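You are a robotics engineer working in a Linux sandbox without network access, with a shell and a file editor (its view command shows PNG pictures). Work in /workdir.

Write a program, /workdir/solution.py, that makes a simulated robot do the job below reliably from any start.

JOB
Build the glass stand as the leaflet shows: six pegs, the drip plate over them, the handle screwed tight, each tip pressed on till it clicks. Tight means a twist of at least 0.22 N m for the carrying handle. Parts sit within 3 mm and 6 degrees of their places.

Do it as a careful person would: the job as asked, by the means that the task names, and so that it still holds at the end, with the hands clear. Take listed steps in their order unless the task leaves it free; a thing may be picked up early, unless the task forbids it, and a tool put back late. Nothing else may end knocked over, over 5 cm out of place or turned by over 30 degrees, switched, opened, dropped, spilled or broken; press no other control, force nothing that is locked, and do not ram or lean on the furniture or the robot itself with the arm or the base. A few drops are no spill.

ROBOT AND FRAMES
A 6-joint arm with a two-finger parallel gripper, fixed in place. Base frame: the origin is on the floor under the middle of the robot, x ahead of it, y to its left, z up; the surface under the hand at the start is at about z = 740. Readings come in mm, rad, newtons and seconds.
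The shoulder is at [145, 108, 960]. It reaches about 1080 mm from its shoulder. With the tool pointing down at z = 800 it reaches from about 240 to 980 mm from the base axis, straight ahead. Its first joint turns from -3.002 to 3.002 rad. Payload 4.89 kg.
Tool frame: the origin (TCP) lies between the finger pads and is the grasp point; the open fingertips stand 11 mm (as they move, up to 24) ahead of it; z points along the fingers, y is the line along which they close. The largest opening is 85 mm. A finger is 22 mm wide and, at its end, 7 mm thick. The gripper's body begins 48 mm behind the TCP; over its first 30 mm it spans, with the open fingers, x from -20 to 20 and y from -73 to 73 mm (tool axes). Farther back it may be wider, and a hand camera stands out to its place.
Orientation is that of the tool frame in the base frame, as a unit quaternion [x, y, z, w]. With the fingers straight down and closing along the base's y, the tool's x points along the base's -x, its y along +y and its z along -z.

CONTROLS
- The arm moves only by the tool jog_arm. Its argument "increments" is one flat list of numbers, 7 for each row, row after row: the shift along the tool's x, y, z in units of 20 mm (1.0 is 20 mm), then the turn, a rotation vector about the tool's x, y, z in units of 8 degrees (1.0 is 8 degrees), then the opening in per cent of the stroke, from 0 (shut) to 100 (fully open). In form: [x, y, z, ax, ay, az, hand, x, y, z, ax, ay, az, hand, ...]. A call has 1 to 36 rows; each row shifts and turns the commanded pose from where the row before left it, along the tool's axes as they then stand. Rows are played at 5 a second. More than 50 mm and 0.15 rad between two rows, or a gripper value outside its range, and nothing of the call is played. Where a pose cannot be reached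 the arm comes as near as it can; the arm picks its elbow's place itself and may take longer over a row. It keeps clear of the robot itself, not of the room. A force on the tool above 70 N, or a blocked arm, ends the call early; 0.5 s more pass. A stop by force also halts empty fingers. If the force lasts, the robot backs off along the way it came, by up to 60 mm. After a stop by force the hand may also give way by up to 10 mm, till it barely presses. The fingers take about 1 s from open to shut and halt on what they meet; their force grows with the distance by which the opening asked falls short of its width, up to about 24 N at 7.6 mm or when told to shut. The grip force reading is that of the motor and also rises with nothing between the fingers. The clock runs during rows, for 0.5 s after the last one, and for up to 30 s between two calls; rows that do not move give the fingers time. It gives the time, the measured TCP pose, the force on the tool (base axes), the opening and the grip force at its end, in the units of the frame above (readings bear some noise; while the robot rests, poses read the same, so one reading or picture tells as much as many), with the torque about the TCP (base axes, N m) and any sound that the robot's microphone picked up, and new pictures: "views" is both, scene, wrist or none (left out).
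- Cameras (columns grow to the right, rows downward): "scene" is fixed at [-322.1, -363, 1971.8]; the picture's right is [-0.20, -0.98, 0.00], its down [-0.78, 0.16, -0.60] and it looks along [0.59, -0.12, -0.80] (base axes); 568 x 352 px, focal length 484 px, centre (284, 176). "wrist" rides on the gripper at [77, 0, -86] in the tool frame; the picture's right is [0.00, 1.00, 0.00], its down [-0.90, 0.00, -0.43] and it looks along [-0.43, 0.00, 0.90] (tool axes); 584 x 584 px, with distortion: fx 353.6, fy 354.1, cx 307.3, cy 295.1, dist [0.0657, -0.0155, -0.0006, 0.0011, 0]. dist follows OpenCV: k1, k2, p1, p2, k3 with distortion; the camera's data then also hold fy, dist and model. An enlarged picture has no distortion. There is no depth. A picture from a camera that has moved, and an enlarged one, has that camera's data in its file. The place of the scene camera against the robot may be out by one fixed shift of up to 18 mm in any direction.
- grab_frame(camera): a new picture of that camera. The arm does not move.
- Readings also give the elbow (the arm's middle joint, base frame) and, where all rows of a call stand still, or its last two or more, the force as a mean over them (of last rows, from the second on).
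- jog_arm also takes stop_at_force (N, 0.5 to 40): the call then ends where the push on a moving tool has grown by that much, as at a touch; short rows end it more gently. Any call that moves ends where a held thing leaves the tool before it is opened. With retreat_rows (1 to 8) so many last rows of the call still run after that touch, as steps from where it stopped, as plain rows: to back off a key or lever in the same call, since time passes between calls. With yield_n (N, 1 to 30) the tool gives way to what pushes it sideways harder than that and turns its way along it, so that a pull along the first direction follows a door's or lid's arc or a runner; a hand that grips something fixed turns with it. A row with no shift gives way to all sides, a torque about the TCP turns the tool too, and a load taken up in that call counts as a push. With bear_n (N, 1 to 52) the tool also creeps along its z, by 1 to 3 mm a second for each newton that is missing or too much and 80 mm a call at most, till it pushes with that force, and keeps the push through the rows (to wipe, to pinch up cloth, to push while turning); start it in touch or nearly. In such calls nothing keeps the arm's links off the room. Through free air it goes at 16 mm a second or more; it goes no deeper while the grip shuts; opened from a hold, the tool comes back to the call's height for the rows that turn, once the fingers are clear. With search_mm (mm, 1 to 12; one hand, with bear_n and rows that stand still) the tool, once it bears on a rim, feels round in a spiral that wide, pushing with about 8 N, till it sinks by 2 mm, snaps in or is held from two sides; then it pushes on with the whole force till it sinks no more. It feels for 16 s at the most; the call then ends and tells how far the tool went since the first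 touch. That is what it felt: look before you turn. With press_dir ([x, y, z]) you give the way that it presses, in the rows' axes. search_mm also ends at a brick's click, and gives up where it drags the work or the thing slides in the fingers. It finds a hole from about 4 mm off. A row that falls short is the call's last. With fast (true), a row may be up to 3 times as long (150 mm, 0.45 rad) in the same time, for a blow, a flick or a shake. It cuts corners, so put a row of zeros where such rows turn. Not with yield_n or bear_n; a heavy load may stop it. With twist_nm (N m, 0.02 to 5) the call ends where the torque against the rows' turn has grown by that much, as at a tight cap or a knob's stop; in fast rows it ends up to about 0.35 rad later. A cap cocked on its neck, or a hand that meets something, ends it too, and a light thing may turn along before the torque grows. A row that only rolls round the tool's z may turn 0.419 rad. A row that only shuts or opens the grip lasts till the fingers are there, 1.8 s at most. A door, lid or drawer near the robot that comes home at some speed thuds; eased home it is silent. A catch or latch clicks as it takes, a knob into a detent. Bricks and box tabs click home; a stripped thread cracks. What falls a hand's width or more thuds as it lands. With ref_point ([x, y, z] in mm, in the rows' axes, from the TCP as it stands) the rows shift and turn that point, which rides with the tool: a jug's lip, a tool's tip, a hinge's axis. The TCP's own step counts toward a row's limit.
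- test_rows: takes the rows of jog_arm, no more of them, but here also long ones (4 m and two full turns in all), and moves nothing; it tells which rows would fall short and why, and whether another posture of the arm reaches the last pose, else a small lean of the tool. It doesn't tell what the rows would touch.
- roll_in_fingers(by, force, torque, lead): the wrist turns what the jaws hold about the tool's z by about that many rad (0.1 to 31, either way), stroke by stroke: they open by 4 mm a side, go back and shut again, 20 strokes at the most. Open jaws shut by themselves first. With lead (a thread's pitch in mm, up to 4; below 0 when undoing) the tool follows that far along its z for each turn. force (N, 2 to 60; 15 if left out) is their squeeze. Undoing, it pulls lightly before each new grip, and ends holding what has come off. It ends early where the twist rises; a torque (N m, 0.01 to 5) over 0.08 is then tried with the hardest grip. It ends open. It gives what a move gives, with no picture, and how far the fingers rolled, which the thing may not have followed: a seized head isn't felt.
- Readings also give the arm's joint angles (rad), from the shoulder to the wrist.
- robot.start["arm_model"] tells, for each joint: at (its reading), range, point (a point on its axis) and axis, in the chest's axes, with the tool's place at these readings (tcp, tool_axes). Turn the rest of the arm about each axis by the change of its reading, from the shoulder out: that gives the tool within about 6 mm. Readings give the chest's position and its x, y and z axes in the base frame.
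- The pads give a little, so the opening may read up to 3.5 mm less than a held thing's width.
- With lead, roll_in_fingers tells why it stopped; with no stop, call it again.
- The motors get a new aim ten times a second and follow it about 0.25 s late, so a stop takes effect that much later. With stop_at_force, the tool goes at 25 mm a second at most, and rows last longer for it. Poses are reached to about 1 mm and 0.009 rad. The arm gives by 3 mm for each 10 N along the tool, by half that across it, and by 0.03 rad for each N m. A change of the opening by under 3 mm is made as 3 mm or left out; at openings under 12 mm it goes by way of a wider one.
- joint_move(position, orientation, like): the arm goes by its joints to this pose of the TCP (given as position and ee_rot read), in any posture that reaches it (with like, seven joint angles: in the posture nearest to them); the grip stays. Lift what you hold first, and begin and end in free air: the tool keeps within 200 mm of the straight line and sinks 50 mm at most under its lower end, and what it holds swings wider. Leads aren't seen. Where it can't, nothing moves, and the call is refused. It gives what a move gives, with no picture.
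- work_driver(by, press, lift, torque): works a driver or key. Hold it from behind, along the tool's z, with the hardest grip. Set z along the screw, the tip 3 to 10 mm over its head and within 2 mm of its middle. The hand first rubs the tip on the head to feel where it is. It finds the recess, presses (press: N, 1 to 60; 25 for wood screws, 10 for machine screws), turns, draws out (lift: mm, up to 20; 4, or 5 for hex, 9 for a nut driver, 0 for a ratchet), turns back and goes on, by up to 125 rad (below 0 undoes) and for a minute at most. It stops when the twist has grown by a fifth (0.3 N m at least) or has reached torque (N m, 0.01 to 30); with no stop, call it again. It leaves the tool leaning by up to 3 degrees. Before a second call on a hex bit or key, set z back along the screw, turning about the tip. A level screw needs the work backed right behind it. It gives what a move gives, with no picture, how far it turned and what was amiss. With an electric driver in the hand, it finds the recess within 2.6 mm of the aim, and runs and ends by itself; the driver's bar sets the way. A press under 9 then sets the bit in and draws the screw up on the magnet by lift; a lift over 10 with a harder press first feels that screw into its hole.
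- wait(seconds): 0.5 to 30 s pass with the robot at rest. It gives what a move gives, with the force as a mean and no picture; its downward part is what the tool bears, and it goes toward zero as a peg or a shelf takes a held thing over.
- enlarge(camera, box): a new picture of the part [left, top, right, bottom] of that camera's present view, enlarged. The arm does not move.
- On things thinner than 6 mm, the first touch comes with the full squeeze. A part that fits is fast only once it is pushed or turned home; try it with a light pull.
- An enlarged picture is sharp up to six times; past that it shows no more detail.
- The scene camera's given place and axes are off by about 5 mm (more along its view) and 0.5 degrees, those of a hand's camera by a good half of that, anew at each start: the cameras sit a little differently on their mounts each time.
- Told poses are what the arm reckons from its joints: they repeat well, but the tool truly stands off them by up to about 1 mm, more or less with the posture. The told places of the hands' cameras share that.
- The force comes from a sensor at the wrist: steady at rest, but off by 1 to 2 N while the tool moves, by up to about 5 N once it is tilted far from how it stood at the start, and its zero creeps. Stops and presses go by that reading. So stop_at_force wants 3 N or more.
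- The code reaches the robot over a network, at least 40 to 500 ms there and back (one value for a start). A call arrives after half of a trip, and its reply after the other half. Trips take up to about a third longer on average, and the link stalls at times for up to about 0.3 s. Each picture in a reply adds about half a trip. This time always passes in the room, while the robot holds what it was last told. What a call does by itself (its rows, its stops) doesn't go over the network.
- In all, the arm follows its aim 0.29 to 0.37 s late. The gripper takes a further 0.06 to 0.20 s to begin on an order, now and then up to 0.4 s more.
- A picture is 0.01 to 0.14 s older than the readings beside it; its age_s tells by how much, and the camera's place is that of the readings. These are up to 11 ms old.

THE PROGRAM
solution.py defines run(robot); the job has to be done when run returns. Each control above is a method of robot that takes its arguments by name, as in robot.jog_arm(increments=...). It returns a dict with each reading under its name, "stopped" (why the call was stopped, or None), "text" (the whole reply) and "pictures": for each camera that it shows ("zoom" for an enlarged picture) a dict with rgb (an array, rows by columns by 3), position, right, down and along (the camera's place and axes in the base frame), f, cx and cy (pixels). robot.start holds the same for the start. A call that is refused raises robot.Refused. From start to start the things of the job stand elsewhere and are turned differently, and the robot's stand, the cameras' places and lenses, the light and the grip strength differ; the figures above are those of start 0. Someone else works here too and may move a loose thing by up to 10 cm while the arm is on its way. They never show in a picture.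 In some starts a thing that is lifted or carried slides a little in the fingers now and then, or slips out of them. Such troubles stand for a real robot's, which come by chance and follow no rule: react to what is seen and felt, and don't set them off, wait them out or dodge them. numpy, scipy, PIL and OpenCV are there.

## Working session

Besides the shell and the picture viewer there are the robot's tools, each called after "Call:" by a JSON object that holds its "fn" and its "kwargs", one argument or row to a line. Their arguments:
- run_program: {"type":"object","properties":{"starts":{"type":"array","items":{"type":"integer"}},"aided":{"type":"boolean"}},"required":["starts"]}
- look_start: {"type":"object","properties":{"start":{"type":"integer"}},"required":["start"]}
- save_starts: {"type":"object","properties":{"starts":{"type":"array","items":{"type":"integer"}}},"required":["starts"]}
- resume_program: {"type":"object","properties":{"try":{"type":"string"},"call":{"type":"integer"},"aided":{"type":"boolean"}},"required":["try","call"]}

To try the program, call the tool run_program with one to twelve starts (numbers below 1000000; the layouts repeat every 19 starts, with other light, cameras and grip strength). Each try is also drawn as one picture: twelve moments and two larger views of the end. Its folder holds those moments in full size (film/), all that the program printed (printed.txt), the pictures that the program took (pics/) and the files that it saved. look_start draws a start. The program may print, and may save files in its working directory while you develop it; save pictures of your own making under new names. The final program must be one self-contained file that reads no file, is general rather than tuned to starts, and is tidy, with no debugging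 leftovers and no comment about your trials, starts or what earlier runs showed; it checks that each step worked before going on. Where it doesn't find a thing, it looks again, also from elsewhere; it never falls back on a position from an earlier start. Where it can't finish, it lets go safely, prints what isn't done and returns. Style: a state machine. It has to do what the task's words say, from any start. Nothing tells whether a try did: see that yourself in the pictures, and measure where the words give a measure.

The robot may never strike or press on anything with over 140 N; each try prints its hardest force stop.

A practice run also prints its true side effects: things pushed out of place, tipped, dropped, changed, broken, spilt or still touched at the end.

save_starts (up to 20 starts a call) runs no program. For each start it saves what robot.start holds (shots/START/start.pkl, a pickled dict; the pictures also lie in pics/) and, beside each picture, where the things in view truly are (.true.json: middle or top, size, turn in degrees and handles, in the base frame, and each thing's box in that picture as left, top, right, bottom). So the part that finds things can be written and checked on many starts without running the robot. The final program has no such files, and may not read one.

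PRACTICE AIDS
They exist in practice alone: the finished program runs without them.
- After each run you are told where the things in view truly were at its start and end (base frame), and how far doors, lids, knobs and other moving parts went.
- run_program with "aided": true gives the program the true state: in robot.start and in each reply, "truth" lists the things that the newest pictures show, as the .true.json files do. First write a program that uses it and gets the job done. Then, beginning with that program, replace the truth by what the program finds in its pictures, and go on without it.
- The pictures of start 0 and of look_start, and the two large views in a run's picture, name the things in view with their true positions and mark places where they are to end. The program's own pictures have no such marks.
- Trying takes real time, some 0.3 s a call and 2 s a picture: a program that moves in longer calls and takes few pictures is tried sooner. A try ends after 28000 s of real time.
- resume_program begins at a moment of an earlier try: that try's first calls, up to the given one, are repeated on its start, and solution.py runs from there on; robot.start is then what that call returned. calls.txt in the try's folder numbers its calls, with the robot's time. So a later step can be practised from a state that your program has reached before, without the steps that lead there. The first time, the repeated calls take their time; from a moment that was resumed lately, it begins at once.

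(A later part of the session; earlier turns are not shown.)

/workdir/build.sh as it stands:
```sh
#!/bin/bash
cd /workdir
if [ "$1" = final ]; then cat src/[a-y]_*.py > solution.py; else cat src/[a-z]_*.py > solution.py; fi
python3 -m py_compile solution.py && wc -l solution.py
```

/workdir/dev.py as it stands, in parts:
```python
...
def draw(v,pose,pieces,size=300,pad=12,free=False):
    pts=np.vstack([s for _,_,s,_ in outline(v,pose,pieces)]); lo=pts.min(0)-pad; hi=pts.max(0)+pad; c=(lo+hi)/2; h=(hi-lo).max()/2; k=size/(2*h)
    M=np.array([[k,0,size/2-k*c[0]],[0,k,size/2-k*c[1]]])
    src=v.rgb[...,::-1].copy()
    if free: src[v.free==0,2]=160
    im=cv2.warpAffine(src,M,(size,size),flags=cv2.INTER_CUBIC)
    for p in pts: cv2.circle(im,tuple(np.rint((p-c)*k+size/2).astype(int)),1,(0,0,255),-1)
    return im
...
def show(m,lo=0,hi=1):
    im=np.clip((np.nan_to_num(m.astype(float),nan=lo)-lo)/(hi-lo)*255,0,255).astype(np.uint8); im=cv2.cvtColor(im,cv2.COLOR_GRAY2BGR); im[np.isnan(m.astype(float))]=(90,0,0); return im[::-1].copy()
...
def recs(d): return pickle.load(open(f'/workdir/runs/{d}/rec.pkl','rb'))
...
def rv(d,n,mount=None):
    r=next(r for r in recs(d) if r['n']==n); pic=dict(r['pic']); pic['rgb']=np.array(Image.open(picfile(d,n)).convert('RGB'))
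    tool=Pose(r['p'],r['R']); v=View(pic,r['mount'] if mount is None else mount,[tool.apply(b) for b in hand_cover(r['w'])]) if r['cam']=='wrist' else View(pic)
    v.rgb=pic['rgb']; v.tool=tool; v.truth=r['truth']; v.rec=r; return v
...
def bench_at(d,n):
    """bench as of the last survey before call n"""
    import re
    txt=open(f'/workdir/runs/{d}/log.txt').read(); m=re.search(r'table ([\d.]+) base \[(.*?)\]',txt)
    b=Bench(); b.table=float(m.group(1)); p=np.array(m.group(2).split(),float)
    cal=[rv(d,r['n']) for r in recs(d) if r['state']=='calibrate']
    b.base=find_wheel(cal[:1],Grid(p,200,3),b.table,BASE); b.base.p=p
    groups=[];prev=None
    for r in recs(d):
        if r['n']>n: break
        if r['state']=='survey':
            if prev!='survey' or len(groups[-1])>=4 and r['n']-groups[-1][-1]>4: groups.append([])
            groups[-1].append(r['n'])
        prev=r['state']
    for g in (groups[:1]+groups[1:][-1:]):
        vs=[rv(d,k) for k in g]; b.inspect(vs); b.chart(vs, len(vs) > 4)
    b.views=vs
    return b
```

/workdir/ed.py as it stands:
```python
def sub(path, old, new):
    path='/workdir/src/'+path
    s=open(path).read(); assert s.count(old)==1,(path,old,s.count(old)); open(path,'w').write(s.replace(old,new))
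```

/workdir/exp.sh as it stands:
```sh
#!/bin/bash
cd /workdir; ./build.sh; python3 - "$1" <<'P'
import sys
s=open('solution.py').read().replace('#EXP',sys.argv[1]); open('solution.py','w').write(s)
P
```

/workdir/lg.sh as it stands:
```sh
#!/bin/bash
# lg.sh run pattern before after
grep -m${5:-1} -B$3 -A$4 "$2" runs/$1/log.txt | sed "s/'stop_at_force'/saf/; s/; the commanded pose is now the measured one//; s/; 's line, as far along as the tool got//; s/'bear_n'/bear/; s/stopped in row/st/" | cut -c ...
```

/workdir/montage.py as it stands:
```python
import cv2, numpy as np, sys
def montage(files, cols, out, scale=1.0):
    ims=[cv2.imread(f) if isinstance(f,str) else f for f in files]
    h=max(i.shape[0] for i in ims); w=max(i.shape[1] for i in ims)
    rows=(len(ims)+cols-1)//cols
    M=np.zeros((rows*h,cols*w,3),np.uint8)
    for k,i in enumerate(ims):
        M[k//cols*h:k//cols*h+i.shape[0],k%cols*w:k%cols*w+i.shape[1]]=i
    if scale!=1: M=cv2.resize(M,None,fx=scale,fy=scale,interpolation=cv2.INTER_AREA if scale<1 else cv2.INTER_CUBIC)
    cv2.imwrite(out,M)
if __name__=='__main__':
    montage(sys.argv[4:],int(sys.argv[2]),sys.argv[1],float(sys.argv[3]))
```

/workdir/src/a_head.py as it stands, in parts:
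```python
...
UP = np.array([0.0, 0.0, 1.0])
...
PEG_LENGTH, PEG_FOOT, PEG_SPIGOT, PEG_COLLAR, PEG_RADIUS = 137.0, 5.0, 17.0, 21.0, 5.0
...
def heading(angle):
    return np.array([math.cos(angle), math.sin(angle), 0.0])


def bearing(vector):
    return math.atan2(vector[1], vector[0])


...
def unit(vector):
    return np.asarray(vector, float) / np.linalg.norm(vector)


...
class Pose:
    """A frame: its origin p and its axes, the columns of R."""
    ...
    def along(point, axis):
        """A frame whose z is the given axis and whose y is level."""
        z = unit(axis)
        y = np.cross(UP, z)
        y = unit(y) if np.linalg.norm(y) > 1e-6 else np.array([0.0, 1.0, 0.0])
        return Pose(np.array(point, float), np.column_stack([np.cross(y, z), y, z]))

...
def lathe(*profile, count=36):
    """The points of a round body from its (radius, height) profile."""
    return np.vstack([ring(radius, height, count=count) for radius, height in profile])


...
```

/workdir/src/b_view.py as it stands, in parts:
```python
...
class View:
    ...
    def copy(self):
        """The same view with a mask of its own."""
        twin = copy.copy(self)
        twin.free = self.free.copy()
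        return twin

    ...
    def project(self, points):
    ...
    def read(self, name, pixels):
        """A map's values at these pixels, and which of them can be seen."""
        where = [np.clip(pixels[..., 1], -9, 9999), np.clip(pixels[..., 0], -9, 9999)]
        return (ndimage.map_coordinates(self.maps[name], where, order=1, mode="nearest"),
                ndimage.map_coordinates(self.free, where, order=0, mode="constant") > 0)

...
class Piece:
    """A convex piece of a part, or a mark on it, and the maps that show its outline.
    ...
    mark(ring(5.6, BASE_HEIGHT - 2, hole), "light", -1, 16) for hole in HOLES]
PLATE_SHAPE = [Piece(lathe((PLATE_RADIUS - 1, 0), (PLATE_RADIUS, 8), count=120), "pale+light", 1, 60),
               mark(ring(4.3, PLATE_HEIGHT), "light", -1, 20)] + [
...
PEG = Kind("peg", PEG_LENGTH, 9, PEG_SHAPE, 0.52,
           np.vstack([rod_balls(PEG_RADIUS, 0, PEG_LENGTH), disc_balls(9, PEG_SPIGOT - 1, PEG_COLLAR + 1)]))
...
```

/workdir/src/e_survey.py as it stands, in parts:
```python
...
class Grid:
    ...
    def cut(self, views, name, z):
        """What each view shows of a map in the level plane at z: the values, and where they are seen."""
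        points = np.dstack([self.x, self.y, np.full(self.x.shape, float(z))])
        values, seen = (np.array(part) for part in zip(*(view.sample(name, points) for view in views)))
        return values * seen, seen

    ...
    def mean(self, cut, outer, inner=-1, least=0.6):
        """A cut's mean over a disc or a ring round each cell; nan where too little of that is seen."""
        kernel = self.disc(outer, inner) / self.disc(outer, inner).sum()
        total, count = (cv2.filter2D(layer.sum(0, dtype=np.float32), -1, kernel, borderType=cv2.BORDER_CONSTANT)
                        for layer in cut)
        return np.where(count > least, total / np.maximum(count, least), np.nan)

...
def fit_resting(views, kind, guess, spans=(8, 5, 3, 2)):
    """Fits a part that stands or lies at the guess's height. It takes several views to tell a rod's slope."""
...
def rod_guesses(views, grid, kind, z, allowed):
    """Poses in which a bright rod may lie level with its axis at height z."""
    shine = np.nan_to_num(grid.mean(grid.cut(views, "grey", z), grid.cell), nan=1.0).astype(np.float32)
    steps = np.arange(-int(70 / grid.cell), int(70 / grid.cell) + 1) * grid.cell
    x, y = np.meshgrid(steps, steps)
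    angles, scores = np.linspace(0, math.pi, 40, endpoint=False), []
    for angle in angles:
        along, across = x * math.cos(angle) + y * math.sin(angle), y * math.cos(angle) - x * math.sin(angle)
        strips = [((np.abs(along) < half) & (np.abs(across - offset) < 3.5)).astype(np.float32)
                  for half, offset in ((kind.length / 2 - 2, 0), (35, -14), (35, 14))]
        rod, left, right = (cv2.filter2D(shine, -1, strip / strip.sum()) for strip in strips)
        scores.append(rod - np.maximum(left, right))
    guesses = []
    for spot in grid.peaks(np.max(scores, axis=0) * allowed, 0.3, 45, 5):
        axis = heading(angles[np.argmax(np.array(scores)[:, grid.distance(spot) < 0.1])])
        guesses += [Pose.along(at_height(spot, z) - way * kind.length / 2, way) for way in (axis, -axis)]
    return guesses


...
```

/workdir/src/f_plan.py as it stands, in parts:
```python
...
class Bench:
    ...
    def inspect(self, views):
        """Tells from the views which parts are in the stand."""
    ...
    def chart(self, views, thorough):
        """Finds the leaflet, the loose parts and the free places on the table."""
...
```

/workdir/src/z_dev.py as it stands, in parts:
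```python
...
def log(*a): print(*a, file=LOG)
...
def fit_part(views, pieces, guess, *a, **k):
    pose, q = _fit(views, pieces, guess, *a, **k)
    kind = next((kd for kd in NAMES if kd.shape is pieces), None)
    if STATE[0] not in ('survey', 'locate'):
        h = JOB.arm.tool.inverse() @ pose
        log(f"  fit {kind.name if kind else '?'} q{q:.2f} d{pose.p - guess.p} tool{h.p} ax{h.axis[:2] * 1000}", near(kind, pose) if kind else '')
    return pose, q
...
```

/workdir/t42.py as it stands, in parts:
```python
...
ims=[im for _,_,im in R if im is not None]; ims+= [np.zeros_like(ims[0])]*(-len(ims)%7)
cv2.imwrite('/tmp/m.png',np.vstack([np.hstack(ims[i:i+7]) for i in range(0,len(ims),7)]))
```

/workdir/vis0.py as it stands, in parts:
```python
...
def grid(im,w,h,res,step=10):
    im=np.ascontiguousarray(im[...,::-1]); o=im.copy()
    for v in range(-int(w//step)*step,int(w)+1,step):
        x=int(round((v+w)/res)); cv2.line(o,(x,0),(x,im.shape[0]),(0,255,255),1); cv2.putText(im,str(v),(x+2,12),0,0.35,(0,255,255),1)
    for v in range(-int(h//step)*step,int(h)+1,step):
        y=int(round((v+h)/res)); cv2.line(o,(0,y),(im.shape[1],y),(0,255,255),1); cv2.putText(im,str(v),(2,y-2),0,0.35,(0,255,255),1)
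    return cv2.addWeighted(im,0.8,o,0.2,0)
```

```bash
cd /workdir && W=170 ./lg.sh 018_start57 "TEST DROP" 5 0 2; for s in 57 58 59 60; do grep -A22 "TEST DROP" runs/018_start$s/log.txt | grep fitted | sed "s/('tip[^)]*), //g; s/('drip[^)]*), //; s/('handle[^)]*), //" | cut -c1-250; done
```

```text
== set_peg #61 [102.2] 
  #62 [103.7] 4r g0  p[398.3, -659.6, 898.2] F[0.3, -0.4, -0.7] Tz-0.02 w9.6 j6 -1.279 
  #63 [104.9] 2r g26  p[398.3, -659.6, 898.1] F[-0.2, -0.1, -0.4] Tz-0.03 w22.4 j6 -1.279 
  #64 [106.2] 3r g26  p[398.3, -659.5, 937.7] F[-0.4, 0.1, -0.1] Tz-0.03 w22.4 j6 -1.279 
  #65 [107.3] 2r g0  p[398.3, -659.5, 937.6] F[0.1, 0.6, 0.1] Tz-0.02 w0.0 j6 -1.279 
TEST DROP peg 2 30 0 0
--
  #121 [202.3] 12r g0  p[363.3, -694.4, 1016.9] F[-0.4, 0.0, -0.2] Tz-0.01 w9.9 j6 -1.595 
  #122 [204.9] 9r g0  p[383.1, -581.6, 1017.6] F[0.0, -0.1, -0.1] Tz0.0 w9.9 j6 -1.529 
  #123 [206.1] 2r g26  p[383.0, -581.7, 1017.6] F[-0.3, 0.0, 0.1] Tz0.0 w21.8 j6 -1.529 heard: thud
  #124 [207.4] 3r g26  p[383.2, -581.1, 1057.4] F[-0.5, 0.1, -0.3] Tz-0.02 w21.8 j6 -1.527 
  #125 [208.5] 2r g0  p[383.2, -581.1, 1057.4] F[-0.6, -0.1, 0.1] Tz-0.02 w0.0 j6 -1.527 
TEST DROP peg 5 150 0.45 0
  fitted {'peg': [0], 'drip plate': [], 'handle': [], 'tip': []} loose [('peg', 400, -660, 813, 0), ('peg', 328, -660, 813, 0), ('peg', 292, -696, 813, 0), ('peg', 363, -696, 813, 0), ('peg', 328, -731, 813, 0)] missing [] base [ 493.89 -465.67  739.
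  fitted {'peg': [0, 1, 5], 'drip plate': [], 'handle': [], 'tip': []} loose [('peg', 293, -696, 813, 0), ('peg', 381, -582, 813, 0), ('peg', 328, -731, 813, 0)] missing [] base [ 493.57 -465.68  739.96]  cpu 3.1
  fitted {'peg': [0], 'drip plate': [], 'handle': [], 'tip': []} loose [('peg', 327, -661, 813, 0), ('peg', 363, -626, 813, 0), ('peg', 433, -626, 813, 0), ('peg', 398, -661, 813, 0), ('peg', 362, -697, 813, 0)] missing [] base [ 528.99 -431.05  739.
  fitted {'peg': [0, 1, 5], 'drip plate': [], 'handle': [], 'tip': []} loose [('peg', 327, -661, 813, 0), ('peg', 362, -697, 813, 0), ('peg', 417, -548, 813, 0)] missing [] base [ 528.93 -430.66  739.76]  cpu 3.3
  fitted {'peg': [0], 'drip plate': [], 'handle': [], 'tip': []} loose [('peg', 363, -695, 814, 0), ('peg', 398, -660, 814, 0), ('peg', 434, -696, 814, 0), ('peg', 398, -732, 814, 0), ('peg', 470, -661, 814, 0)] missing [] base [ 564.66 -465.67  740.
  fitted {'peg': [0, 1, 5], 'drip plate': [], 'handle': [], 'tip': []} loose [('peg', 452, -582, 814, 0), ('peg', 398, -731, 814, 0), ('peg', 363, -695, 814, 0)] missing [] base [ 564.49 -465.25  740.16]  cpu 3.0
  fitted {'peg': [0], 'drip plate': [], 'handle': [], 'tip': []} loose [('peg', 468, -660, 813, 0), ('peg', 362, -695, 813, 0), ('peg', 397, -731, 813, 0), ('peg', 397, -660, 813, 0), ('peg', 433, -695, 813, 0)] missing [] base [ 563.25 -465.64  739.
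  fitted {'peg': [0, 1, 5], 'drip plate': [], 'handle': [], 'tip': []} loose [('peg', 362, -695, 813, 0), ('peg', 450, -581, 813, 0), ('peg', 397, -731, 813, 0)] missing [] base [ 563.17 -465.39  739.16]  cpu 3.3
```

```bash
cd /workdir && ./exp.sh "DROPS=[('peg',6,150,0.4,0.2),('drip plate',1,30,0,0),('tip',1,40,0,0.7)]; MOST_TROUBLES=9"
```

```text
1663 solution.py
```

Call:
{"fn": "run_program", "kwargs": {
  "starts": [57,58,59,60],
  "aided": true
}}

```text
start 57: the program ran to its end; ended at 773 s after 456 calls; force stops 0; side effects: none; picture: runs/019_start57/film.png
truly, at the start (base frame, mm): chrome peg middle [363.0, -624.0, 813.0], turned -135.0 degrees; chrome peg middle [327.0, -660.0, 813.0], turned -135.0 degrees; chrome peg middle [292.0, -695.0, 813.0], turned -135.0 degrees; chrome peg middle [398.0, -660.0, 813.0], turned -135.0 degrees; chrome peg middle [363.0, -695.0, 813.0], turned -135.0 degrees; chrome peg middle [327.0, -730.0, 813.0], turned -135.0 degrees; drip plate middle [831.0, -278.0, 752.0], turned -35.0 degrees; carrying handle middle [649.0, -359.0, 758.0], turned -30.0 degrees; peg tip middle [273.0, -464.0, 750.0], turned -64.0 degrees; peg tip middle [247.0, -573.0, 750.0], turned 100.0 degrees; peg tip middle [372.0, -560.0, 750.0], turned 111.0 degrees; peg tip middle [393.0, -345.0, 750.0], turned -33.0 degrees; peg tip middle [316.0, -806.0, 750.0], turned -97.0 degrees; peg tip middle [213.0, -475.0, 750.0], turned -151.0 degrees; glass stand base middle [494.0, -465.0, 771.0], turned -135.0 degrees
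truly, at the end (base frame, mm): chrome peg middle [557.0, -402.0, 813.0], turned -135.0 degrees; chrome peg middle [580.0, -489.0, 813.0], turned -135.0 degrees; chrome peg middle [517.0, -552.0, 813.0], turned -135.0 degrees; chrome peg middle [470.0, -378.0, 813.0], turned -135.0 degrees; chrome peg middle [406.0, -442.0, 813.0], turned -135.0 degrees; chrome peg middle [446.0, -676.0, 747.0], turned -60.0 degrees; drip plate middle [831.0, -278.0, 752.0], turned -35.0 degrees; carrying handle middle [649.0, -359.0, 758.0], turned -30.0 degrees; peg tip middle [273.0, -464.0, 750.0], turned -64.0 degrees; peg tip middle [247.0, -573.0, 750.0], turned 100.0 degrees; peg tip middle [372.0, -560.0, 750.0], turned 111.0 degrees; peg tip middle [393.0, -345.0, 750.0], turned -33.0 degrees; peg tip middle [316.0, -806.0, 750.0], turned -97.0 degrees; peg tip middle [213.0, -475.0, 750.0], turned -151.0 degrees; glass stand base middle [494.0, -465.0, 771.0], turned -135.0 degrees
set_peg: test drop
fetch: the peg is no longer where it was seen
survey: there is no clear way
survey: there is no clear way
survey: there is no clear way
survey: there is no clear way
survey: there is no clear way
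survey: there is no clear way
survey: there is no clear way
Not done: 1 x peg, 1 x drip plate, 1 x handle, 6 x tip.

start 58: the program ran to its end; ended at 918 s after 442 calls; force stops 0; side effects: none; picture: runs/019_start58/film.png
truly, at the start (base frame, mm): chrome peg middle [398.0, -589.0, 813.0], turned -135.0 degrees; chrome peg middle [363.0, -624.0, 813.0], turned -135.0 degrees; chrome peg middle [327.0, -660.0, 813.0], turned -135.0 degrees; chrome peg middle [433.0, -624.0, 813.0], turned -135.0 degrees; chrome peg middle [398.0, -660.0, 813.0], turned -135.0 degrees; chrome peg middle [363.0, -695.0, 813.0], turned -135.0 degrees; drip plate middle [744.0, -129.0, 752.0], turned -173.0 degrees; carrying handle middle [319.0, -473.0, 758.0], turned 172.0 degrees; peg tip middle [434.0, -810.0, 750.0], turned 89.0 degrees; peg tip middle [578.0, -224.0, 750.0], turned 43.0 degrees; peg tip middle [501.0, -607.0, 750.0], turned -137.0 degrees; peg tip middle [213.0, -505.0, 750.0], turned 112.0 degrees; peg tip middle [154.0, -523.0, 750.0], turned 124.0 degrees; peg tip middle [501.0, -711.0, 750.0], turned -30.0 degrees; glass stand base middle [529.0, -430.0, 771.0], turned -135.0 degrees
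truly, at the end (base frame, mm): chrome peg middle [592.0, -366.0, 813.0], turned -135.0 degrees; chrome peg middle [615.0, -453.0, 813.0], turned -135.0 degrees; chrome peg middle [552.0, -517.0, 813.0], turned -135.0 degrees; chrome peg middle [505.0, -343.0, 813.0], turned -135.0 degrees; chrome peg middle [442.0, -407.0, 813.0], turned -135.0 degrees; chrome peg middle [474.0, -697.0, 747.0], turned -83.0 degrees; drip plate middle [744.0, -129.0, 752.0], turned -173.0 degrees; carrying handle middle [317.0, -483.0, 758.0], turned -100.0 degrees; peg tip middle [434.0, -810.0, 750.0], turned 89.0 degrees; peg tip middle [578.0, -224.0, 750.0], turned 43.0 degrees; peg tip middle [501.0, -607.0, 750.0], turned -137.0 degrees; peg tip middle [213.0, -505.0, 750.0], turned 112.0 degrees; peg tip middle [154.0, -523.0, 750.0], turned 124.0 degrees; peg tip middle [501.0, -711.0, 750.0], turned -31.0 degrees; glass stand base middle [529.0, -430.0, 771.0], turned -135.0 degrees
set_peg: test drop
choose: no peg was found
fetch: the peg is no longer where it was seen
fetch: the peg is no longer where it was seen
fetch: the peg is no longer where it was seen
fetch: the fingers closed to 0.0 mm on the peg
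fetch: the fingers closed to 14.1 mm on the peg
fetch: the peg is no longer where it was seen
fetch: the fingers closed to 14.1 mm on the peg
Not done: 1 x peg, 1 x drip plate, 1 x handle, 6 x tip.

start 59: the program ran to its end; ended at 753 s after 397 calls; force stops 0; side effects: none; picture: runs/019_start59/film.png
truly, at the start (base frame, mm): chrome peg middle [434.0, -624.0, 813.0], turned -135.0 degrees; chrome peg middle [398.0, -660.0, 813.0], turned -135.0 degrees; chrome peg middle [363.0, -695.0, 813.0], turned -135.0 degrees; chrome peg middle [469.0, -660.0, 813.0], turned -135.0 degrees; chrome peg middle [434.0, -695.0, 813.0], turned -135.0 degrees; chrome peg middle [398.0, -730.0, 813.0], turned -135.0 degrees; drip plate middle [748.0, -276.0, 752.0], turned 139.0 degrees; carrying handle middle [457.0, -274.0, 752.0], turned -133.0 degrees; peg tip middle [425.0, -350.0, 750.0], turned -82.0 degrees; peg tip middle [296.0, -515.0, 750.0], turned -138.0 degrees; peg tip middle [302.0, -575.0, 750.0], turned 94.0 degrees; peg tip middle [353.0, -530.0, 750.0], turned 85.0 degrees; peg tip middle [424.0, -546.0, 750.0], turned -119.0 degrees; peg tip middle [265.0, -658.0, 750.0], turned -173.0 degrees; glass stand base middle [564.0, -465.0, 771.0], turned -135.0 degrees
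truly, at the end (base frame, mm): chrome peg middle [628.0, -401.0, 813.0], turned -135.0 degrees; chrome peg middle [651.0, -489.0, 813.0], turned -135.0 degrees; chrome peg middle [587.0, -552.0, 813.0], turned -135.0 degrees; chrome peg middle [431.0, -648.0, 831.0], turned -134.0 degrees; drip plate middle [748.0, -276.0, 752.0], turned 139.0 degrees; carrying handle middle [457.0, -274.0, 752.0], turned -133.0 degrees; peg tip middle [425.0, -350.0, 750.0], turned -82.0 degrees; peg tip middle [296.0, -515.0, 750.0], turned -138.0 degrees; peg tip middle [302.0, -575.0, 750.0], turned 94.0 degrees; peg tip middle [353.0, -530.0, 750.0], turned 85.0 degrees
set_peg: test drop
fetch: the peg is no longer where it was seen
fetch: the peg is no longer where it was seen
choose: no peg was found
choose: no peg was found
choose: no peg was found
choose: no peg was found
choose: no peg was found
fetch: there is no room to take the peg
Not done: 1 x peg, 1 x drip plate, 1 x handle, 6 x tip.

start 60: the program ran to its end; ended at 846 s after 380 calls; force stops 0; side effects: none; picture: runs/019_start60/film.png
truly, at the start (base frame, mm): chrome peg middle [434.0, -624.0, 813.0], turned -135.0 degrees; chrome peg middle [398.0, -660.0, 813.0], turned -135.0 degrees; chrome peg middle [363.0, -695.0, 813.0], turned -135.0 degrees; chrome peg middle [469.0, -660.0, 813.0], turned -135.0 degrees; chrome peg middle [434.0, -695.0, 813.0], turned -135.0 degrees; chrome peg middle [398.0, -730.0, 813.0], turned -135.0 degrees; drip plate middle [862.0, -249.0, 752.0], turned 86.0 degrees; carrying handle middle [737.0, -409.0, 758.0], turned 131.0 degrees; peg tip middle [591.0, -654.0, 750.0], turned 40.0 degrees; peg tip middle [392.0, -564.0, 750.0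], turned 102.0 degrees; peg tip middle [540.0, -287.0, 750.0], turned 163.0 degrees; peg tip middle [272.0, -748.0, 750.0], turned -75.0 degrees; peg tip middle [329.0, -617.0, 750.0], turned 19.0 degrees; peg tip middle [293.0, -455.0, 750.0], turned -116.0 degrees
truly, at the end (base frame, mm): chrome peg middle [628.0, -401.0, 813.0], turned -135.0 degrees; chrome peg middle [651.0, -488.0, 813.0], turned -135.0 degrees; chrome peg middle [588.0, -552.0, 813.0], turned -135.0 degrees; chrome peg middle [541.0, -378.0, 813.0], turned -135.0 degrees; chrome peg middle [477.0, -442.0, 813.0], turned -135.0 degrees; chrome peg middle [521.0, -755.0, 747.0], turned -30.0 degrees; drip plate middle [862.0, -249.0, 752.0], turned 86.0 degrees; carrying handle middle [737.0, -409.0, 758.0], turned 131.0 degrees; peg tip middle [591.0, -654.0, 750.0], turned 40.0 degrees; peg tip middle [392.0, -564.0, 750.0], turned 102.0 degrees; peg tip middle [540.0, -287.0, 750.0], turned 163.0 degrees; peg tip middle [272.0, -748.0, 750.0], turned -75.0 degrees; peg tip middle [329.0, -617.0, 750.0], turned 19.0 degrees; peg tip middle [293.0, -455.0, 750.0], turned -116.0 degrees
set_peg: test drop
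choose: no peg was found
fetch: the peg is no longer where it was seen
fetch: there is no room to take the peg
fetch: there is no room to take the peg
fetch: the peg is no longer where it was seen
choose: no peg was found
choose: no peg was found
choose: no peg was found
Not done: 1 x peg, 1 x drip plate, 1 x handle, 6 x tip.
```

```bash
cd /workdir && cat > t43.py <<'E'
from dev import *
import re
ims=[]
for s in (57,58,59,60):
    d=f'019_start{s}'; txt=open(f'runs/{d}/log.txt').read()
    n0=int(re.findall(r'#(\d+)',txt[:txt.index('TEST DROP')])[-1])
    for l in [l for l in txt[txt.index('TEST DROP'):].split('\n') if 'fitted' in l][:2]: print(s,re.findall(r"\('peg'[^)]*\)",l))
    ns=[r['n'] for r in recs(d) if r['state']=='survey' and r['n']>n0][:8]; vs=[rv(d,n) for n in ns]
    T=[t for v in vs for t in v.truth if t['name']=='chrome peg' and (t['tilt']>3 or t['centre'][2]>820)]; print(ns,T[0])
    c=np.array(T[0]['centre']); row=[]
    for v in vs:
        px=v.project(c); M=np.array([[1.2,0,100-1.2*px[0]],[0,1.2,100-1.2*px[1]]]); row.append(cv2.warpAffine(v.rgb[...,::-1].copy(),M,(200,200),flags=cv2.INTER_CUBIC))
    ims.append(np.hstack(row+[np.zeros_like(row[0])]*(8-len(row))))
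cv2.imwrite('/tmp/m.png',np.vstack(ims))
E
python3 t43.py; W=200 ./lg.sh 019_start57 "TROUBLE survey" 4 0
```

```text
57 ["('peg', 678, -376, 746, 90)"]
[133, 136, 139, 142, 146, 149, 152, 155] {'name': 'chrome peg', 'centre': [446.0, -676.0, 747.0], 'size': [18.0, 18.0, 137.0], 'yaw': -60.0, 'tilt': 92, 'foot_top_z': [732.0, 763.0]}
58 []
58 ["('peg', 530, -693, 746, 89)"]
[129, 132, 135, 138, 142, 145, 148, 151] {'name': 'chrome peg', 'centre': [474.0, -697.0, 747.0], 'size': [18.0, 18.0, 137.0], 'yaw': -83.0, 'tilt': 92, 'foot_top_z': [734.0, 761.0]}
59 ["('peg', 452, -644, 814, 0)"]
59 ["('peg', 451, -645, 814, 0)"]
[135, 138, 141, 144, 154, 157, 160, 163] {'name': 'chrome peg', 'centre': [431.0, -648.0, 831.0], 'size': [18.0, 18.0, 137.0], 'yaw': -134.0, 'tilt': 0, 'foot_top_z': [762.0, 899.0]}
60 []
60 ["('peg', 506, -763, 748, 88)"]
[131, 134, 137, 140, 144, 147, 150, 153] {'name': 'chrome peg', 'centre': [521.0, -755.0, 747.0], 'size': [18.0, 18.0, 137.0], 'yaw': -30.0, 'tilt': 92, 'foot_top_z': [735.0, 759.0]}
  #199 TEST would fall short: row 3, 4, 5, 6 (row 3: the arm would meet the robot's body; short by 77.0 mm and 0.157 rad; no clear posture reaches the last pose from here; it does with the tool turned
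  #200 TEST would fall short: row 3, 4, 5, 6 (row 3: the arm would meet the robot's body; short by 35.0 mm and 0.07 rad; no clear posture reaches the last pose from here; it does with the tool turned 
  #201 TEST would fall short: row 3, 4, 5, 6 (row 3: the arm would meet the robot's body; short by 120.0 mm and 0.244 rad; no clear posture reaches the last pose from here; it does with the tool turne
  #202 TEST would fall short: row 3, 4, 5, 6 (row 3: the arm would meet the robot's body; short by 149.0 mm and 0.297 rad; no clear posture reaches the last pose from here; it does with the tool turne
!! TROUBLE survey there is no clear way
```

View /tmp/m.png

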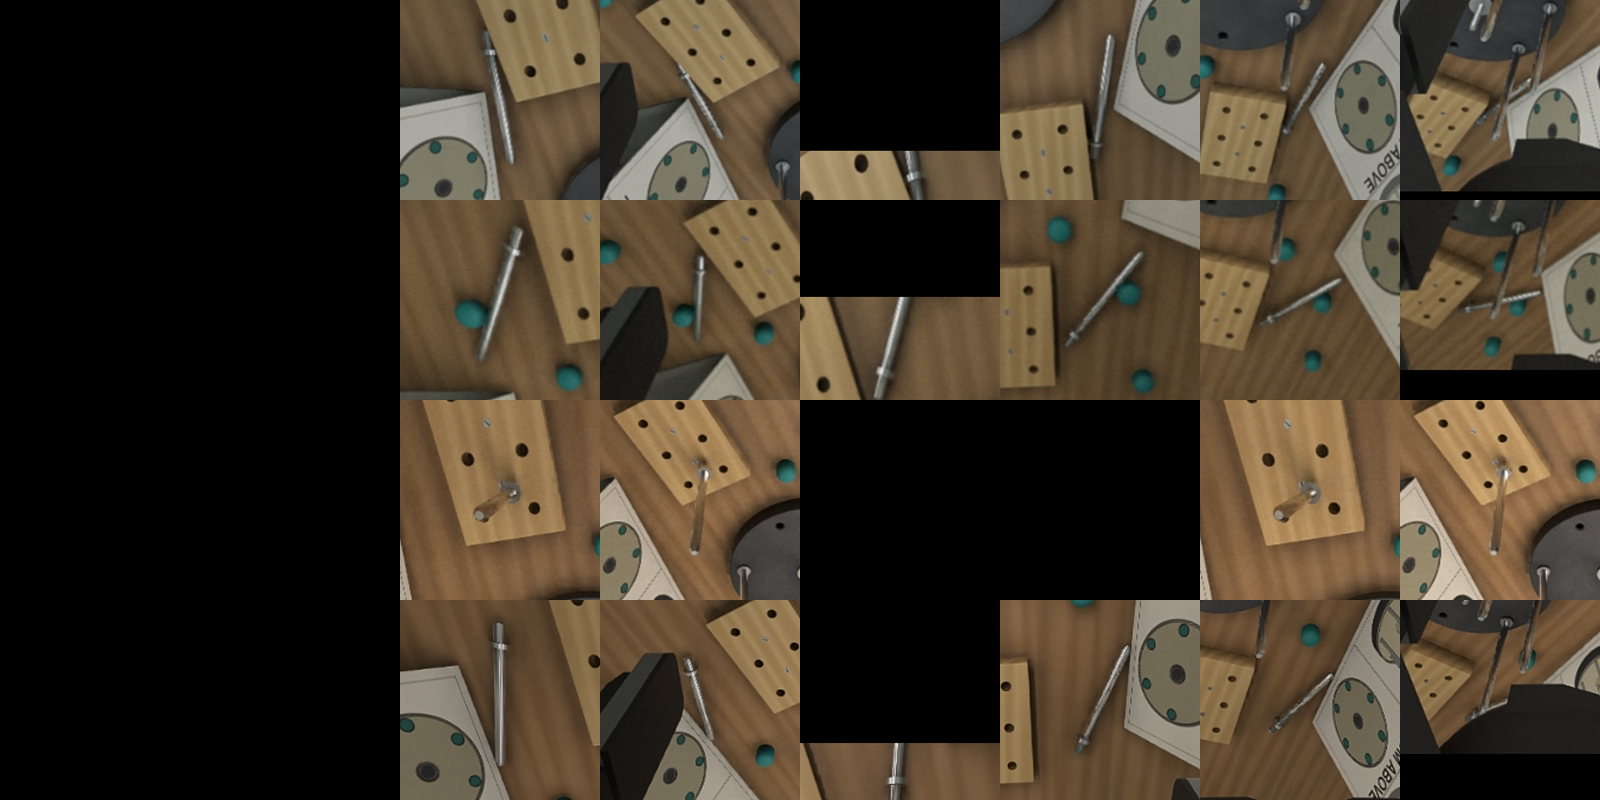

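```bash
cd /workdir && grep -l "left the tool" runs/*/log.txt; for f in $(grep -l "left the tool" runs/*/log.txt); do echo $f; grep -m1 -B5 -A3 "left the tool" $f | cut -c1-230; done
```

```text
runs/013_start47/log.txt
runs/014_start53/log.txt
runs/013_start47/log.txt
  #244 [471.2] 2r g45  p[379.0, -278.0, 811.9] F[0.6, -0.1, -0.9] Tz0.02 w38.4 j6 -1.22 
  #245 [472.5] 2r g45  p[377.8, -277.0, 811.9] F[0.9, 0.2, -1.3] Tz0.01 w38.4 j6 -1.222 
  #246 [475.2] 9r g45 {'stop_at_force': 5} p[377.5, -277.2, 770.2] F[-0.4, -0.1, -1.0] Tz0.04 w38.4 j6 -1.222 
  #247 [477.1] 2r g0  p[377.5, -277.2, 770.1] F[0.0, 0.0, -0.7] Tz0.04 w13.6 j6 -1.222 
== set_down #247 [477.1] 
  #249 [479.3] 30r g0  p[377.7, -277.4, 891.8] F[-0.1, 0.4, -2.1] Tz0.04 w0.0 j6 -1.223 stopped in row 6: the held thing left the tool; the commanded pose is now the measured one
!! TROUBLE set_down the arm did not get where it was sent (stopped in row 6: the held thing left the tool; the commanded pose is now the measured one)
== recover #249 [479.3] 
  #250 [480.7] 2r g21  p[377.8, -277.5, 891.8] F[0.3, 0.4, -2.1] Tz0.04 w18.1 j6 -1.222 
runs/014_start53/log.txt
  #331 [567.3] 9r g40 {'stop_at_force': 5} p[507.8, -251.5, 769.0] F[-0.6, 0.0, -0.2] Tz-0.07 w34.4 j6 0.634 
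  #332 [569.0] 2r g0  p[507.8, -251.5, 769.2] F[-0.8, 0.2, 0.0] Tz-0.06 w13.2 j6 0.634 
== set_down #332 [569.0] 
!! TROUBLE set_down there is no clear way
== recover #332 [569.0] 
  #334 [570.7] 9r g0  p[508.5, -251.4, 843.8] F[-0.6, -0.8, -0.4] Tz-0.06 w0.0 j6 0.635 heard: thud ; stopped in row 6: the held thing left the tool; the commanded pose is now the measured one
!! TROUBLE recover the arm did not get where it was sent (stopped in row 6: the held thing left the tool; the commanded pose is now the measured one)
== recover #334 [570.7] 
  #335 [572.2] 2r g21  p[508.5, -251.4, 843.8] F[-0.9, -0.4, -0.3] Tz-0.07 w18.1 j6 0.635 heard: thud
```

```bash
cd /workdir && cat > t44.py <<'E'
from dev import *
import re
def case(d,k=8,which=0):
    txt=open(f'runs/{d}/log.txt').read()
    at=[m.start() for m in re.finditer('TEST DROP',txt)][which]
    n0=int(re.findall(r'#(\d+)',txt[:at])[-1])
    ns=[r['n'] for r in recs(d) if r['state']=='survey' and r['n']>n0][:k]; vs=[rv(d,n) for n in ns]
    b=bench_at(d,45); b.inspect(vs); return b,vs
if __name__=='__main__':
  ims=[]
  for s in (57,58,60):
    b,vs=case(f'019_start{s}')
    T=[t for v in vs for t in v.truth if t['name']=='chrome peg' and t['tilt']>3][0]
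    import dev
    orig=dev.rod_guesses
    def spy(views,grid,kind,z,allowed):
        g=orig(views,grid,kind,z,allowed)
        if kind is PEG:
            for p in g:
                pose,q=fit_resting(views,PEG,p); print(s,(p.at(68.5)-T['centre']).round(),round(math.degrees(bearing(p.axis))),'->',(pose.at(68.5)-T['centre']).round(),round(q,2),round(math.degrees(pose.lean)))
            m=grid.mean(grid.cut(views,'grey',z),grid.cell); im=show(m); im[allowed[::-1]==0,2]//=2; ims.append(im)
        return g
    dev.rod_guesses=spy; b.chart(vs,True); dev.rod_guesses=orig
  cv2.imwrite('/tmp/m.png',np.hstack(ims))
E
python3 t44.py
```

```text
57 [195. 323.  -0.] 148 -> [194. 325.  -1.] 0.23 88
57 [195. 323.  -0.] -32 -> [195. 323.  -0.] 0.0 90
57 [668. 228.  -0.] 90 -> [668. 228.  -0.] 0.0 90
57 [668. 228.  -0.] -90 -> [668. 228.  -0.] 0.0 90
57 [235. 300.  -0.] 148 -> [231. 300.  -1.] 0.66 89
57 [235. 300.  -0.] -32 -> [241. 298.  -0.] 0.18 91
57 [  35. -312.   -0.] 99 -> [  37. -316.    1.] 0.29 90
57 [  35. -312.   -0.] -81 -> [  40. -317.    1.] 0.47 91
57 [-35. -25.  -0.] 32 -> [-36. -21.   1.] 0.38 99
57 [-35. -25.  -0.] -148 -> [-35. -24.   0.] 0.29 95
58 [-142.  224.   -0.] 176 -> [-142.  224.   -0.] 0.0 90
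58 [-142.  224.   -0.] -5 -> [-142.  224.   -0.] 0.0 90
58 [-2. -4. -0.] 9 -> [ 2. -2.  2.] 0.47 100
58 [-2. -4. -0.] -171 -> [ 2. -4. -1.] 0.5 85
58 [-187.  229.   -0.] 171 -> [-185.  230.    1.] 0.28 91
58 [-187.  229.   -0.] -9 -> [-187.  229.   -0.] 0.0 90
58 [58.  6. -0.] 9 -> [65.  7. -2.] 0.5 88
58 [58.  6. -0.] -171 -> [55.  3. -1.] 0.51 86
58 [-47.  -9.  -0.] 9 -> [-46.  -9.  -4.] 0.43 86
58 [-47.  -9.  -0.] -171 -> [-52. -10.  -2.] 0.33 90
60 [210. 352.  -1.] 130 -> [210. 352.  -1.] 0.0 90
60 [210. 352.  -1.] -50 -> [210. 352.  -1.] 0.0 90
60 [662. 355.  -1.] 90 -> [662. 355.  -1.] 0.0 90
60 [662. 355.  -1.] -90 -> [662. 355.  -1.] 0.0 90
60 [662. 295.  -1.] 90 -> [662. 295.  -1.] 0.0 90
60 [662. 295.  -1.] -90 -> [662. 295.  -1.] 0.0 90
60 [-20. -10.  -1.] 23 -> [-13.  -8.   0.] 0.46 93
60 [-20. -10.  -1.] -158 -> [-8. -6.  0.] 0.38 99
60 [  45. -255.   -1.] 104 -> [  46. -266.    1.] 0.33 88
60 [  45. -255.   -1.] -77 -> [  44. -253.    1.] 0.34 87
```

View /tmp/m.png

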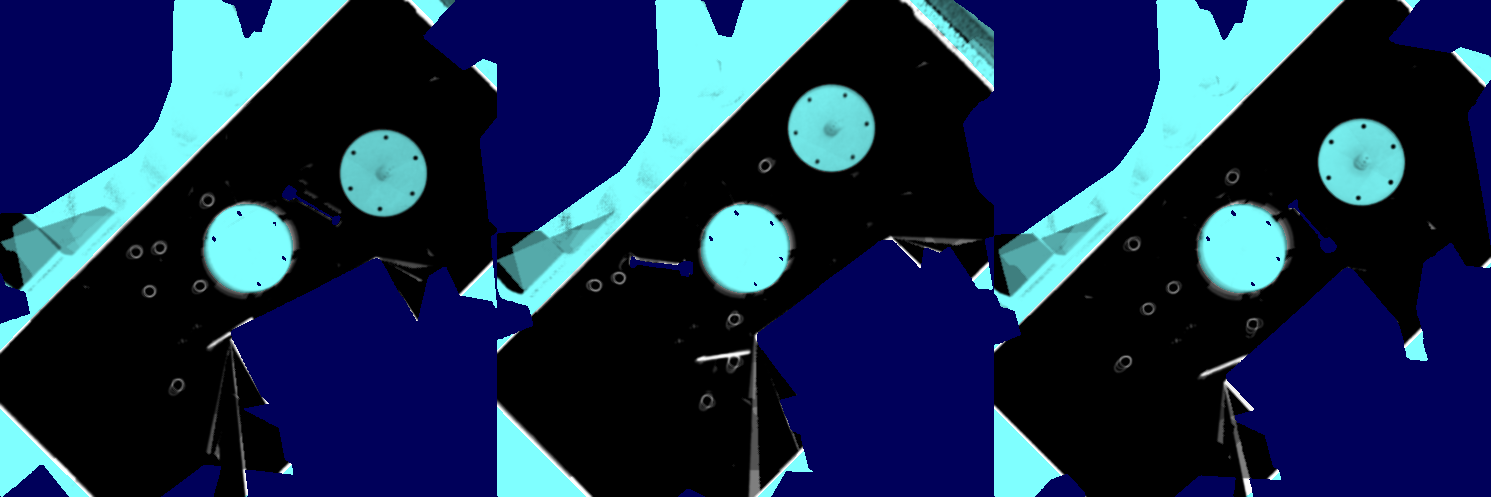

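```bash
cd /workdir && grep -h -B1 "== set_down" runs/01[3-7]_*/log.txt | grep -o " w1[0-9.]*" | sort | uniq -c | tr '\n' ' '; python3 - <<'E'
from ed import sub
sub('e_survey.py','''    shine = np.nan_to_num(grid.mean(grid.cut(views, "grey", z), grid.cell), nan=1.0).astype(np.float32)
''','''    shine = grid.mean(grid.cut(views, "grey", z), grid.cell).astype(np.float32)
    layers = [np.nan_to_num(shine, nan=unseen) for unseen in (0.2, 0.5, 0.5)]
''')
sub('e_survey.py','''        rod, left, right = (cv2.filter2D(shine, -1, strip / strip.sum()) for strip in strips)
''','''        rod, left, right = (cv2.filter2D(layer, -1, strip / strip.sum()) for layer, strip in zip(layers, strips))
''')
E
python3 t44.py
```

```text
      2  w13.2       1  w13.5      14  w13.6      11  w13.7       2  w13.9      10  w14.0       3  w14.1 57 [  35. -320.   -0.] 94 -> [  39. -320.    0.] 0.3 89
57 [  35. -320.   -0.] -86 -> [  37. -318.   -1.] 0.55 93
57 [-40. -30.  -0.] 36 -> [-42. -26.   2.] 0.34 97
57 [-40. -30.  -0.] -144 -> [-39. -27.   3.] 0.29 96
57 [425. 830.  -0.] 0 -> [422. 834.   1.] 0.36 94
57 [425. 830.  -0.] -180 -> [429. 831.   0.] 0.32 88
57 [668. 580.  -0.] 90 -> [667. 589.   1.] 0.22 91
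57 [668. 580.  -0.] -90 -> [672. 583.   2.] 0.25 89
57 [-572.  -70.   -0.] 90 -> [-575.  -79.    4.] 0.17 95
57 [-572.  -70.   -0.] -90 -> [-575.  -79.    1.] 0.22 86
58 [-2. -4. -0.] 9 -> [ 2. -2.  2.] 0.47 100
58 [-2. -4. -0.] -171 -> [ 2. -4. -1.] 0.5 85
58 [-47.  -9.  -0.] 9 -> [-46.  -9.  -4.] 0.43 86
58 [-47.  -9.  -0.] -171 -> [-52. -10.  -2.] 0.33 90
58 [43.  4. -0.] 9 -> [39.  3.  1.] 0.47 91
58 [43.  4. -0.] -171 -> [40.  2. -1.] 0.45 89
58 [433. 886.  -0.] 0 -> [433. 888.   2.] 0.27 92
58 [433. 886.  -0.] -180 -> [439. 881.   0.] 0.25 86
58 [ 78. -44.  -0.] 90 -> [ 78. -48.  -2.] 0.31 89
58 [ 78. -44.  -0.] -90 -> [ 78. -42.  -6.] 0.31 90
60 [-13.  -8.  -1.] 23 -> [-11. -10.  -5.] 0.55 88
60 [-13.  -8.  -1.] -158 -> [-4. -4. -0.] 0.45 93
60 [  45. -255.   -1.] 104 -> [  46. -266.    1.] 0.33 88
60 [  45. -255.   -1.] -77 -> [  44. -253.    1.] 0.34 87
60 [-55. -25.  -1.] 23 -> [-56. -25.   0.] 0.25 89
60 [-55. -25.  -1.] -158 -> [-60. -24.  -0.] 0.23 94
60 [  35. -210.   -1.] 104 -> [  34. -208.    0.] 0.23 94
60 [  35. -210.   -1.] -77 -> [  34. -212.    0.] 0.26 89
60 [  55. -300.   -1.] 99 -> [  53. -303.   -0.] 0.41 93
60 [  55. -300.   -1.] -81 -> [  52. -300.    2.] 0.43 84
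```

```bash
cd /workdir && cat > t45.py <<'E'
from t44 import *
import dev
SIDE=[Piece(lathe((4.9,0),(4.9,PEG_SPIGOT)),"foreign+light",0,16),Piece(lathe((8.9,PEG_SPIGOT),(8.9,PEG_COLLAR)),"foreign+light",0,16),Piece(lathe((4.9,PEG_COLLAR),(4.9,PEG_LENGTH-8),(2.8,PEG_LENGTH)),"foreign+light",0,40)]
def rods(views,grid,z,allowed):
    values,seen=grid.cut(views,'grey',z)
    least=np.where(seen,values,1).min(0)*(seen.sum(0)>1)
    return least
ims=[];crops=[]
for s in (57,58,60):
    b,vs=case(f'019_start{s}')
    T=[t for v in vs for t in v.truth if t['name']=='chrome peg' and t['tilt']>3][0]
    def spy(views,grid,table,allowed):
        m=rods(views,grid,table+7,allowed); ims.append(show(m*allowed))
        for feat,sense in (('pale+light',0),('grey',1),('foreign',1),('pale',1)):
            sh=[replace(p,feature=feat,sense=sense) for p in SIDE]; out=[]
            for k in (1,-1):
                ax=unit(heading(math.radians(T['yaw']+90))*k-UP*0.035); g=Pose.along(np.array(T['centre'])-ax*68.5,ax)
                for off in (0,12):
                    pose,q=fit_part(views,sh,Pose(g.at(off),g.R),(0.5,4,10,0.1,0,0),68.5); out.append(f"{q:.2f}{(pose.at(68.5)-T['centre']).round()}")
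                if feat=='grey': crops.append(draw(vs[3 if s!=57 else 2],pose,sh,250,free=True))
            print(s,feat,*out)
        return []
    dev.find_lying_pegs=spy; b.chart(vs,True)
cv2.imwrite('/tmp/m.png',np.vstack([np.hstack(ims)[:,:1490],np.hstack(crops)[:,:1490]]))
E
python3 t45.py
```

```text
57 pale+light 0.47[ 4. -0. -0.] 0.38[18.  7. -1.] 0.49[ 3. -1. -0.] 0.42[ 4. -1.  0.]
57 grey 0.37[ 3. -0. -0.] 0.32[15.  7. -0.] 0.46[ 3. -0.  0.] 0.47[ 3. -1.  0.]
57 foreign 0.37[ 3. -0. -0.] 0.32[15.  7. -0.] 0.46[ 3. -0.  0.] 0.47[ 3. -1.  0.]
57 pale 0.45[ 3.  0. -0.] 0.40[14.  7. -0.] 0.52[ 3. -1.  0.] 0.50[ 3. -1.  0.]
58 pale+light 0.48[ 2. -3.  0.] 0.47[11. -2. -0.] 0.49[ 5. -2.  0.] 0.45[-13.  -5.  -1.]
58 grey 0.63[ 3. -2. -0.] 0.63[ 7. -2. -0.] 0.63[-0. -2.  0.] 0.60[-4. -3. -0.]
58 foreign 0.60[ 3. -2. -0.] 0.60[ 7. -2. -0.] 0.57[-0. -2.  0.] 0.55[-1. -3.  0.]
58 pale 0.70[ 1. -2. -0.] 0.63[12. -1. -0.] 0.60[-1. -2.  0.] 0.60[-1. -2.  0.]
60 pale+light 0.25[ 4.  2. -0.] 0.32[16. 22. -1.] 0.30[ 3. -1. -0.] 0.27[-10. -16.  -1.]
60 grey 0.23[ 2. -3.  0.] 0.04[ 8.  5. -0.] 0.52[ 3. -1.  0.] 0.50[-2. -3.  0.]
60 foreign 0.23[ 2. -3.  0.] 0.04[ 8.  5. -0.] 0.52[ 3. -1.  0.] 0.50[-2. -3.  0.]
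60 pale 0.08[ 0. -1. -0.] 0.06[12. 10. -1.] 0.37[ 0. -3. -0.] 0.27[-6. -7. -0.]
```

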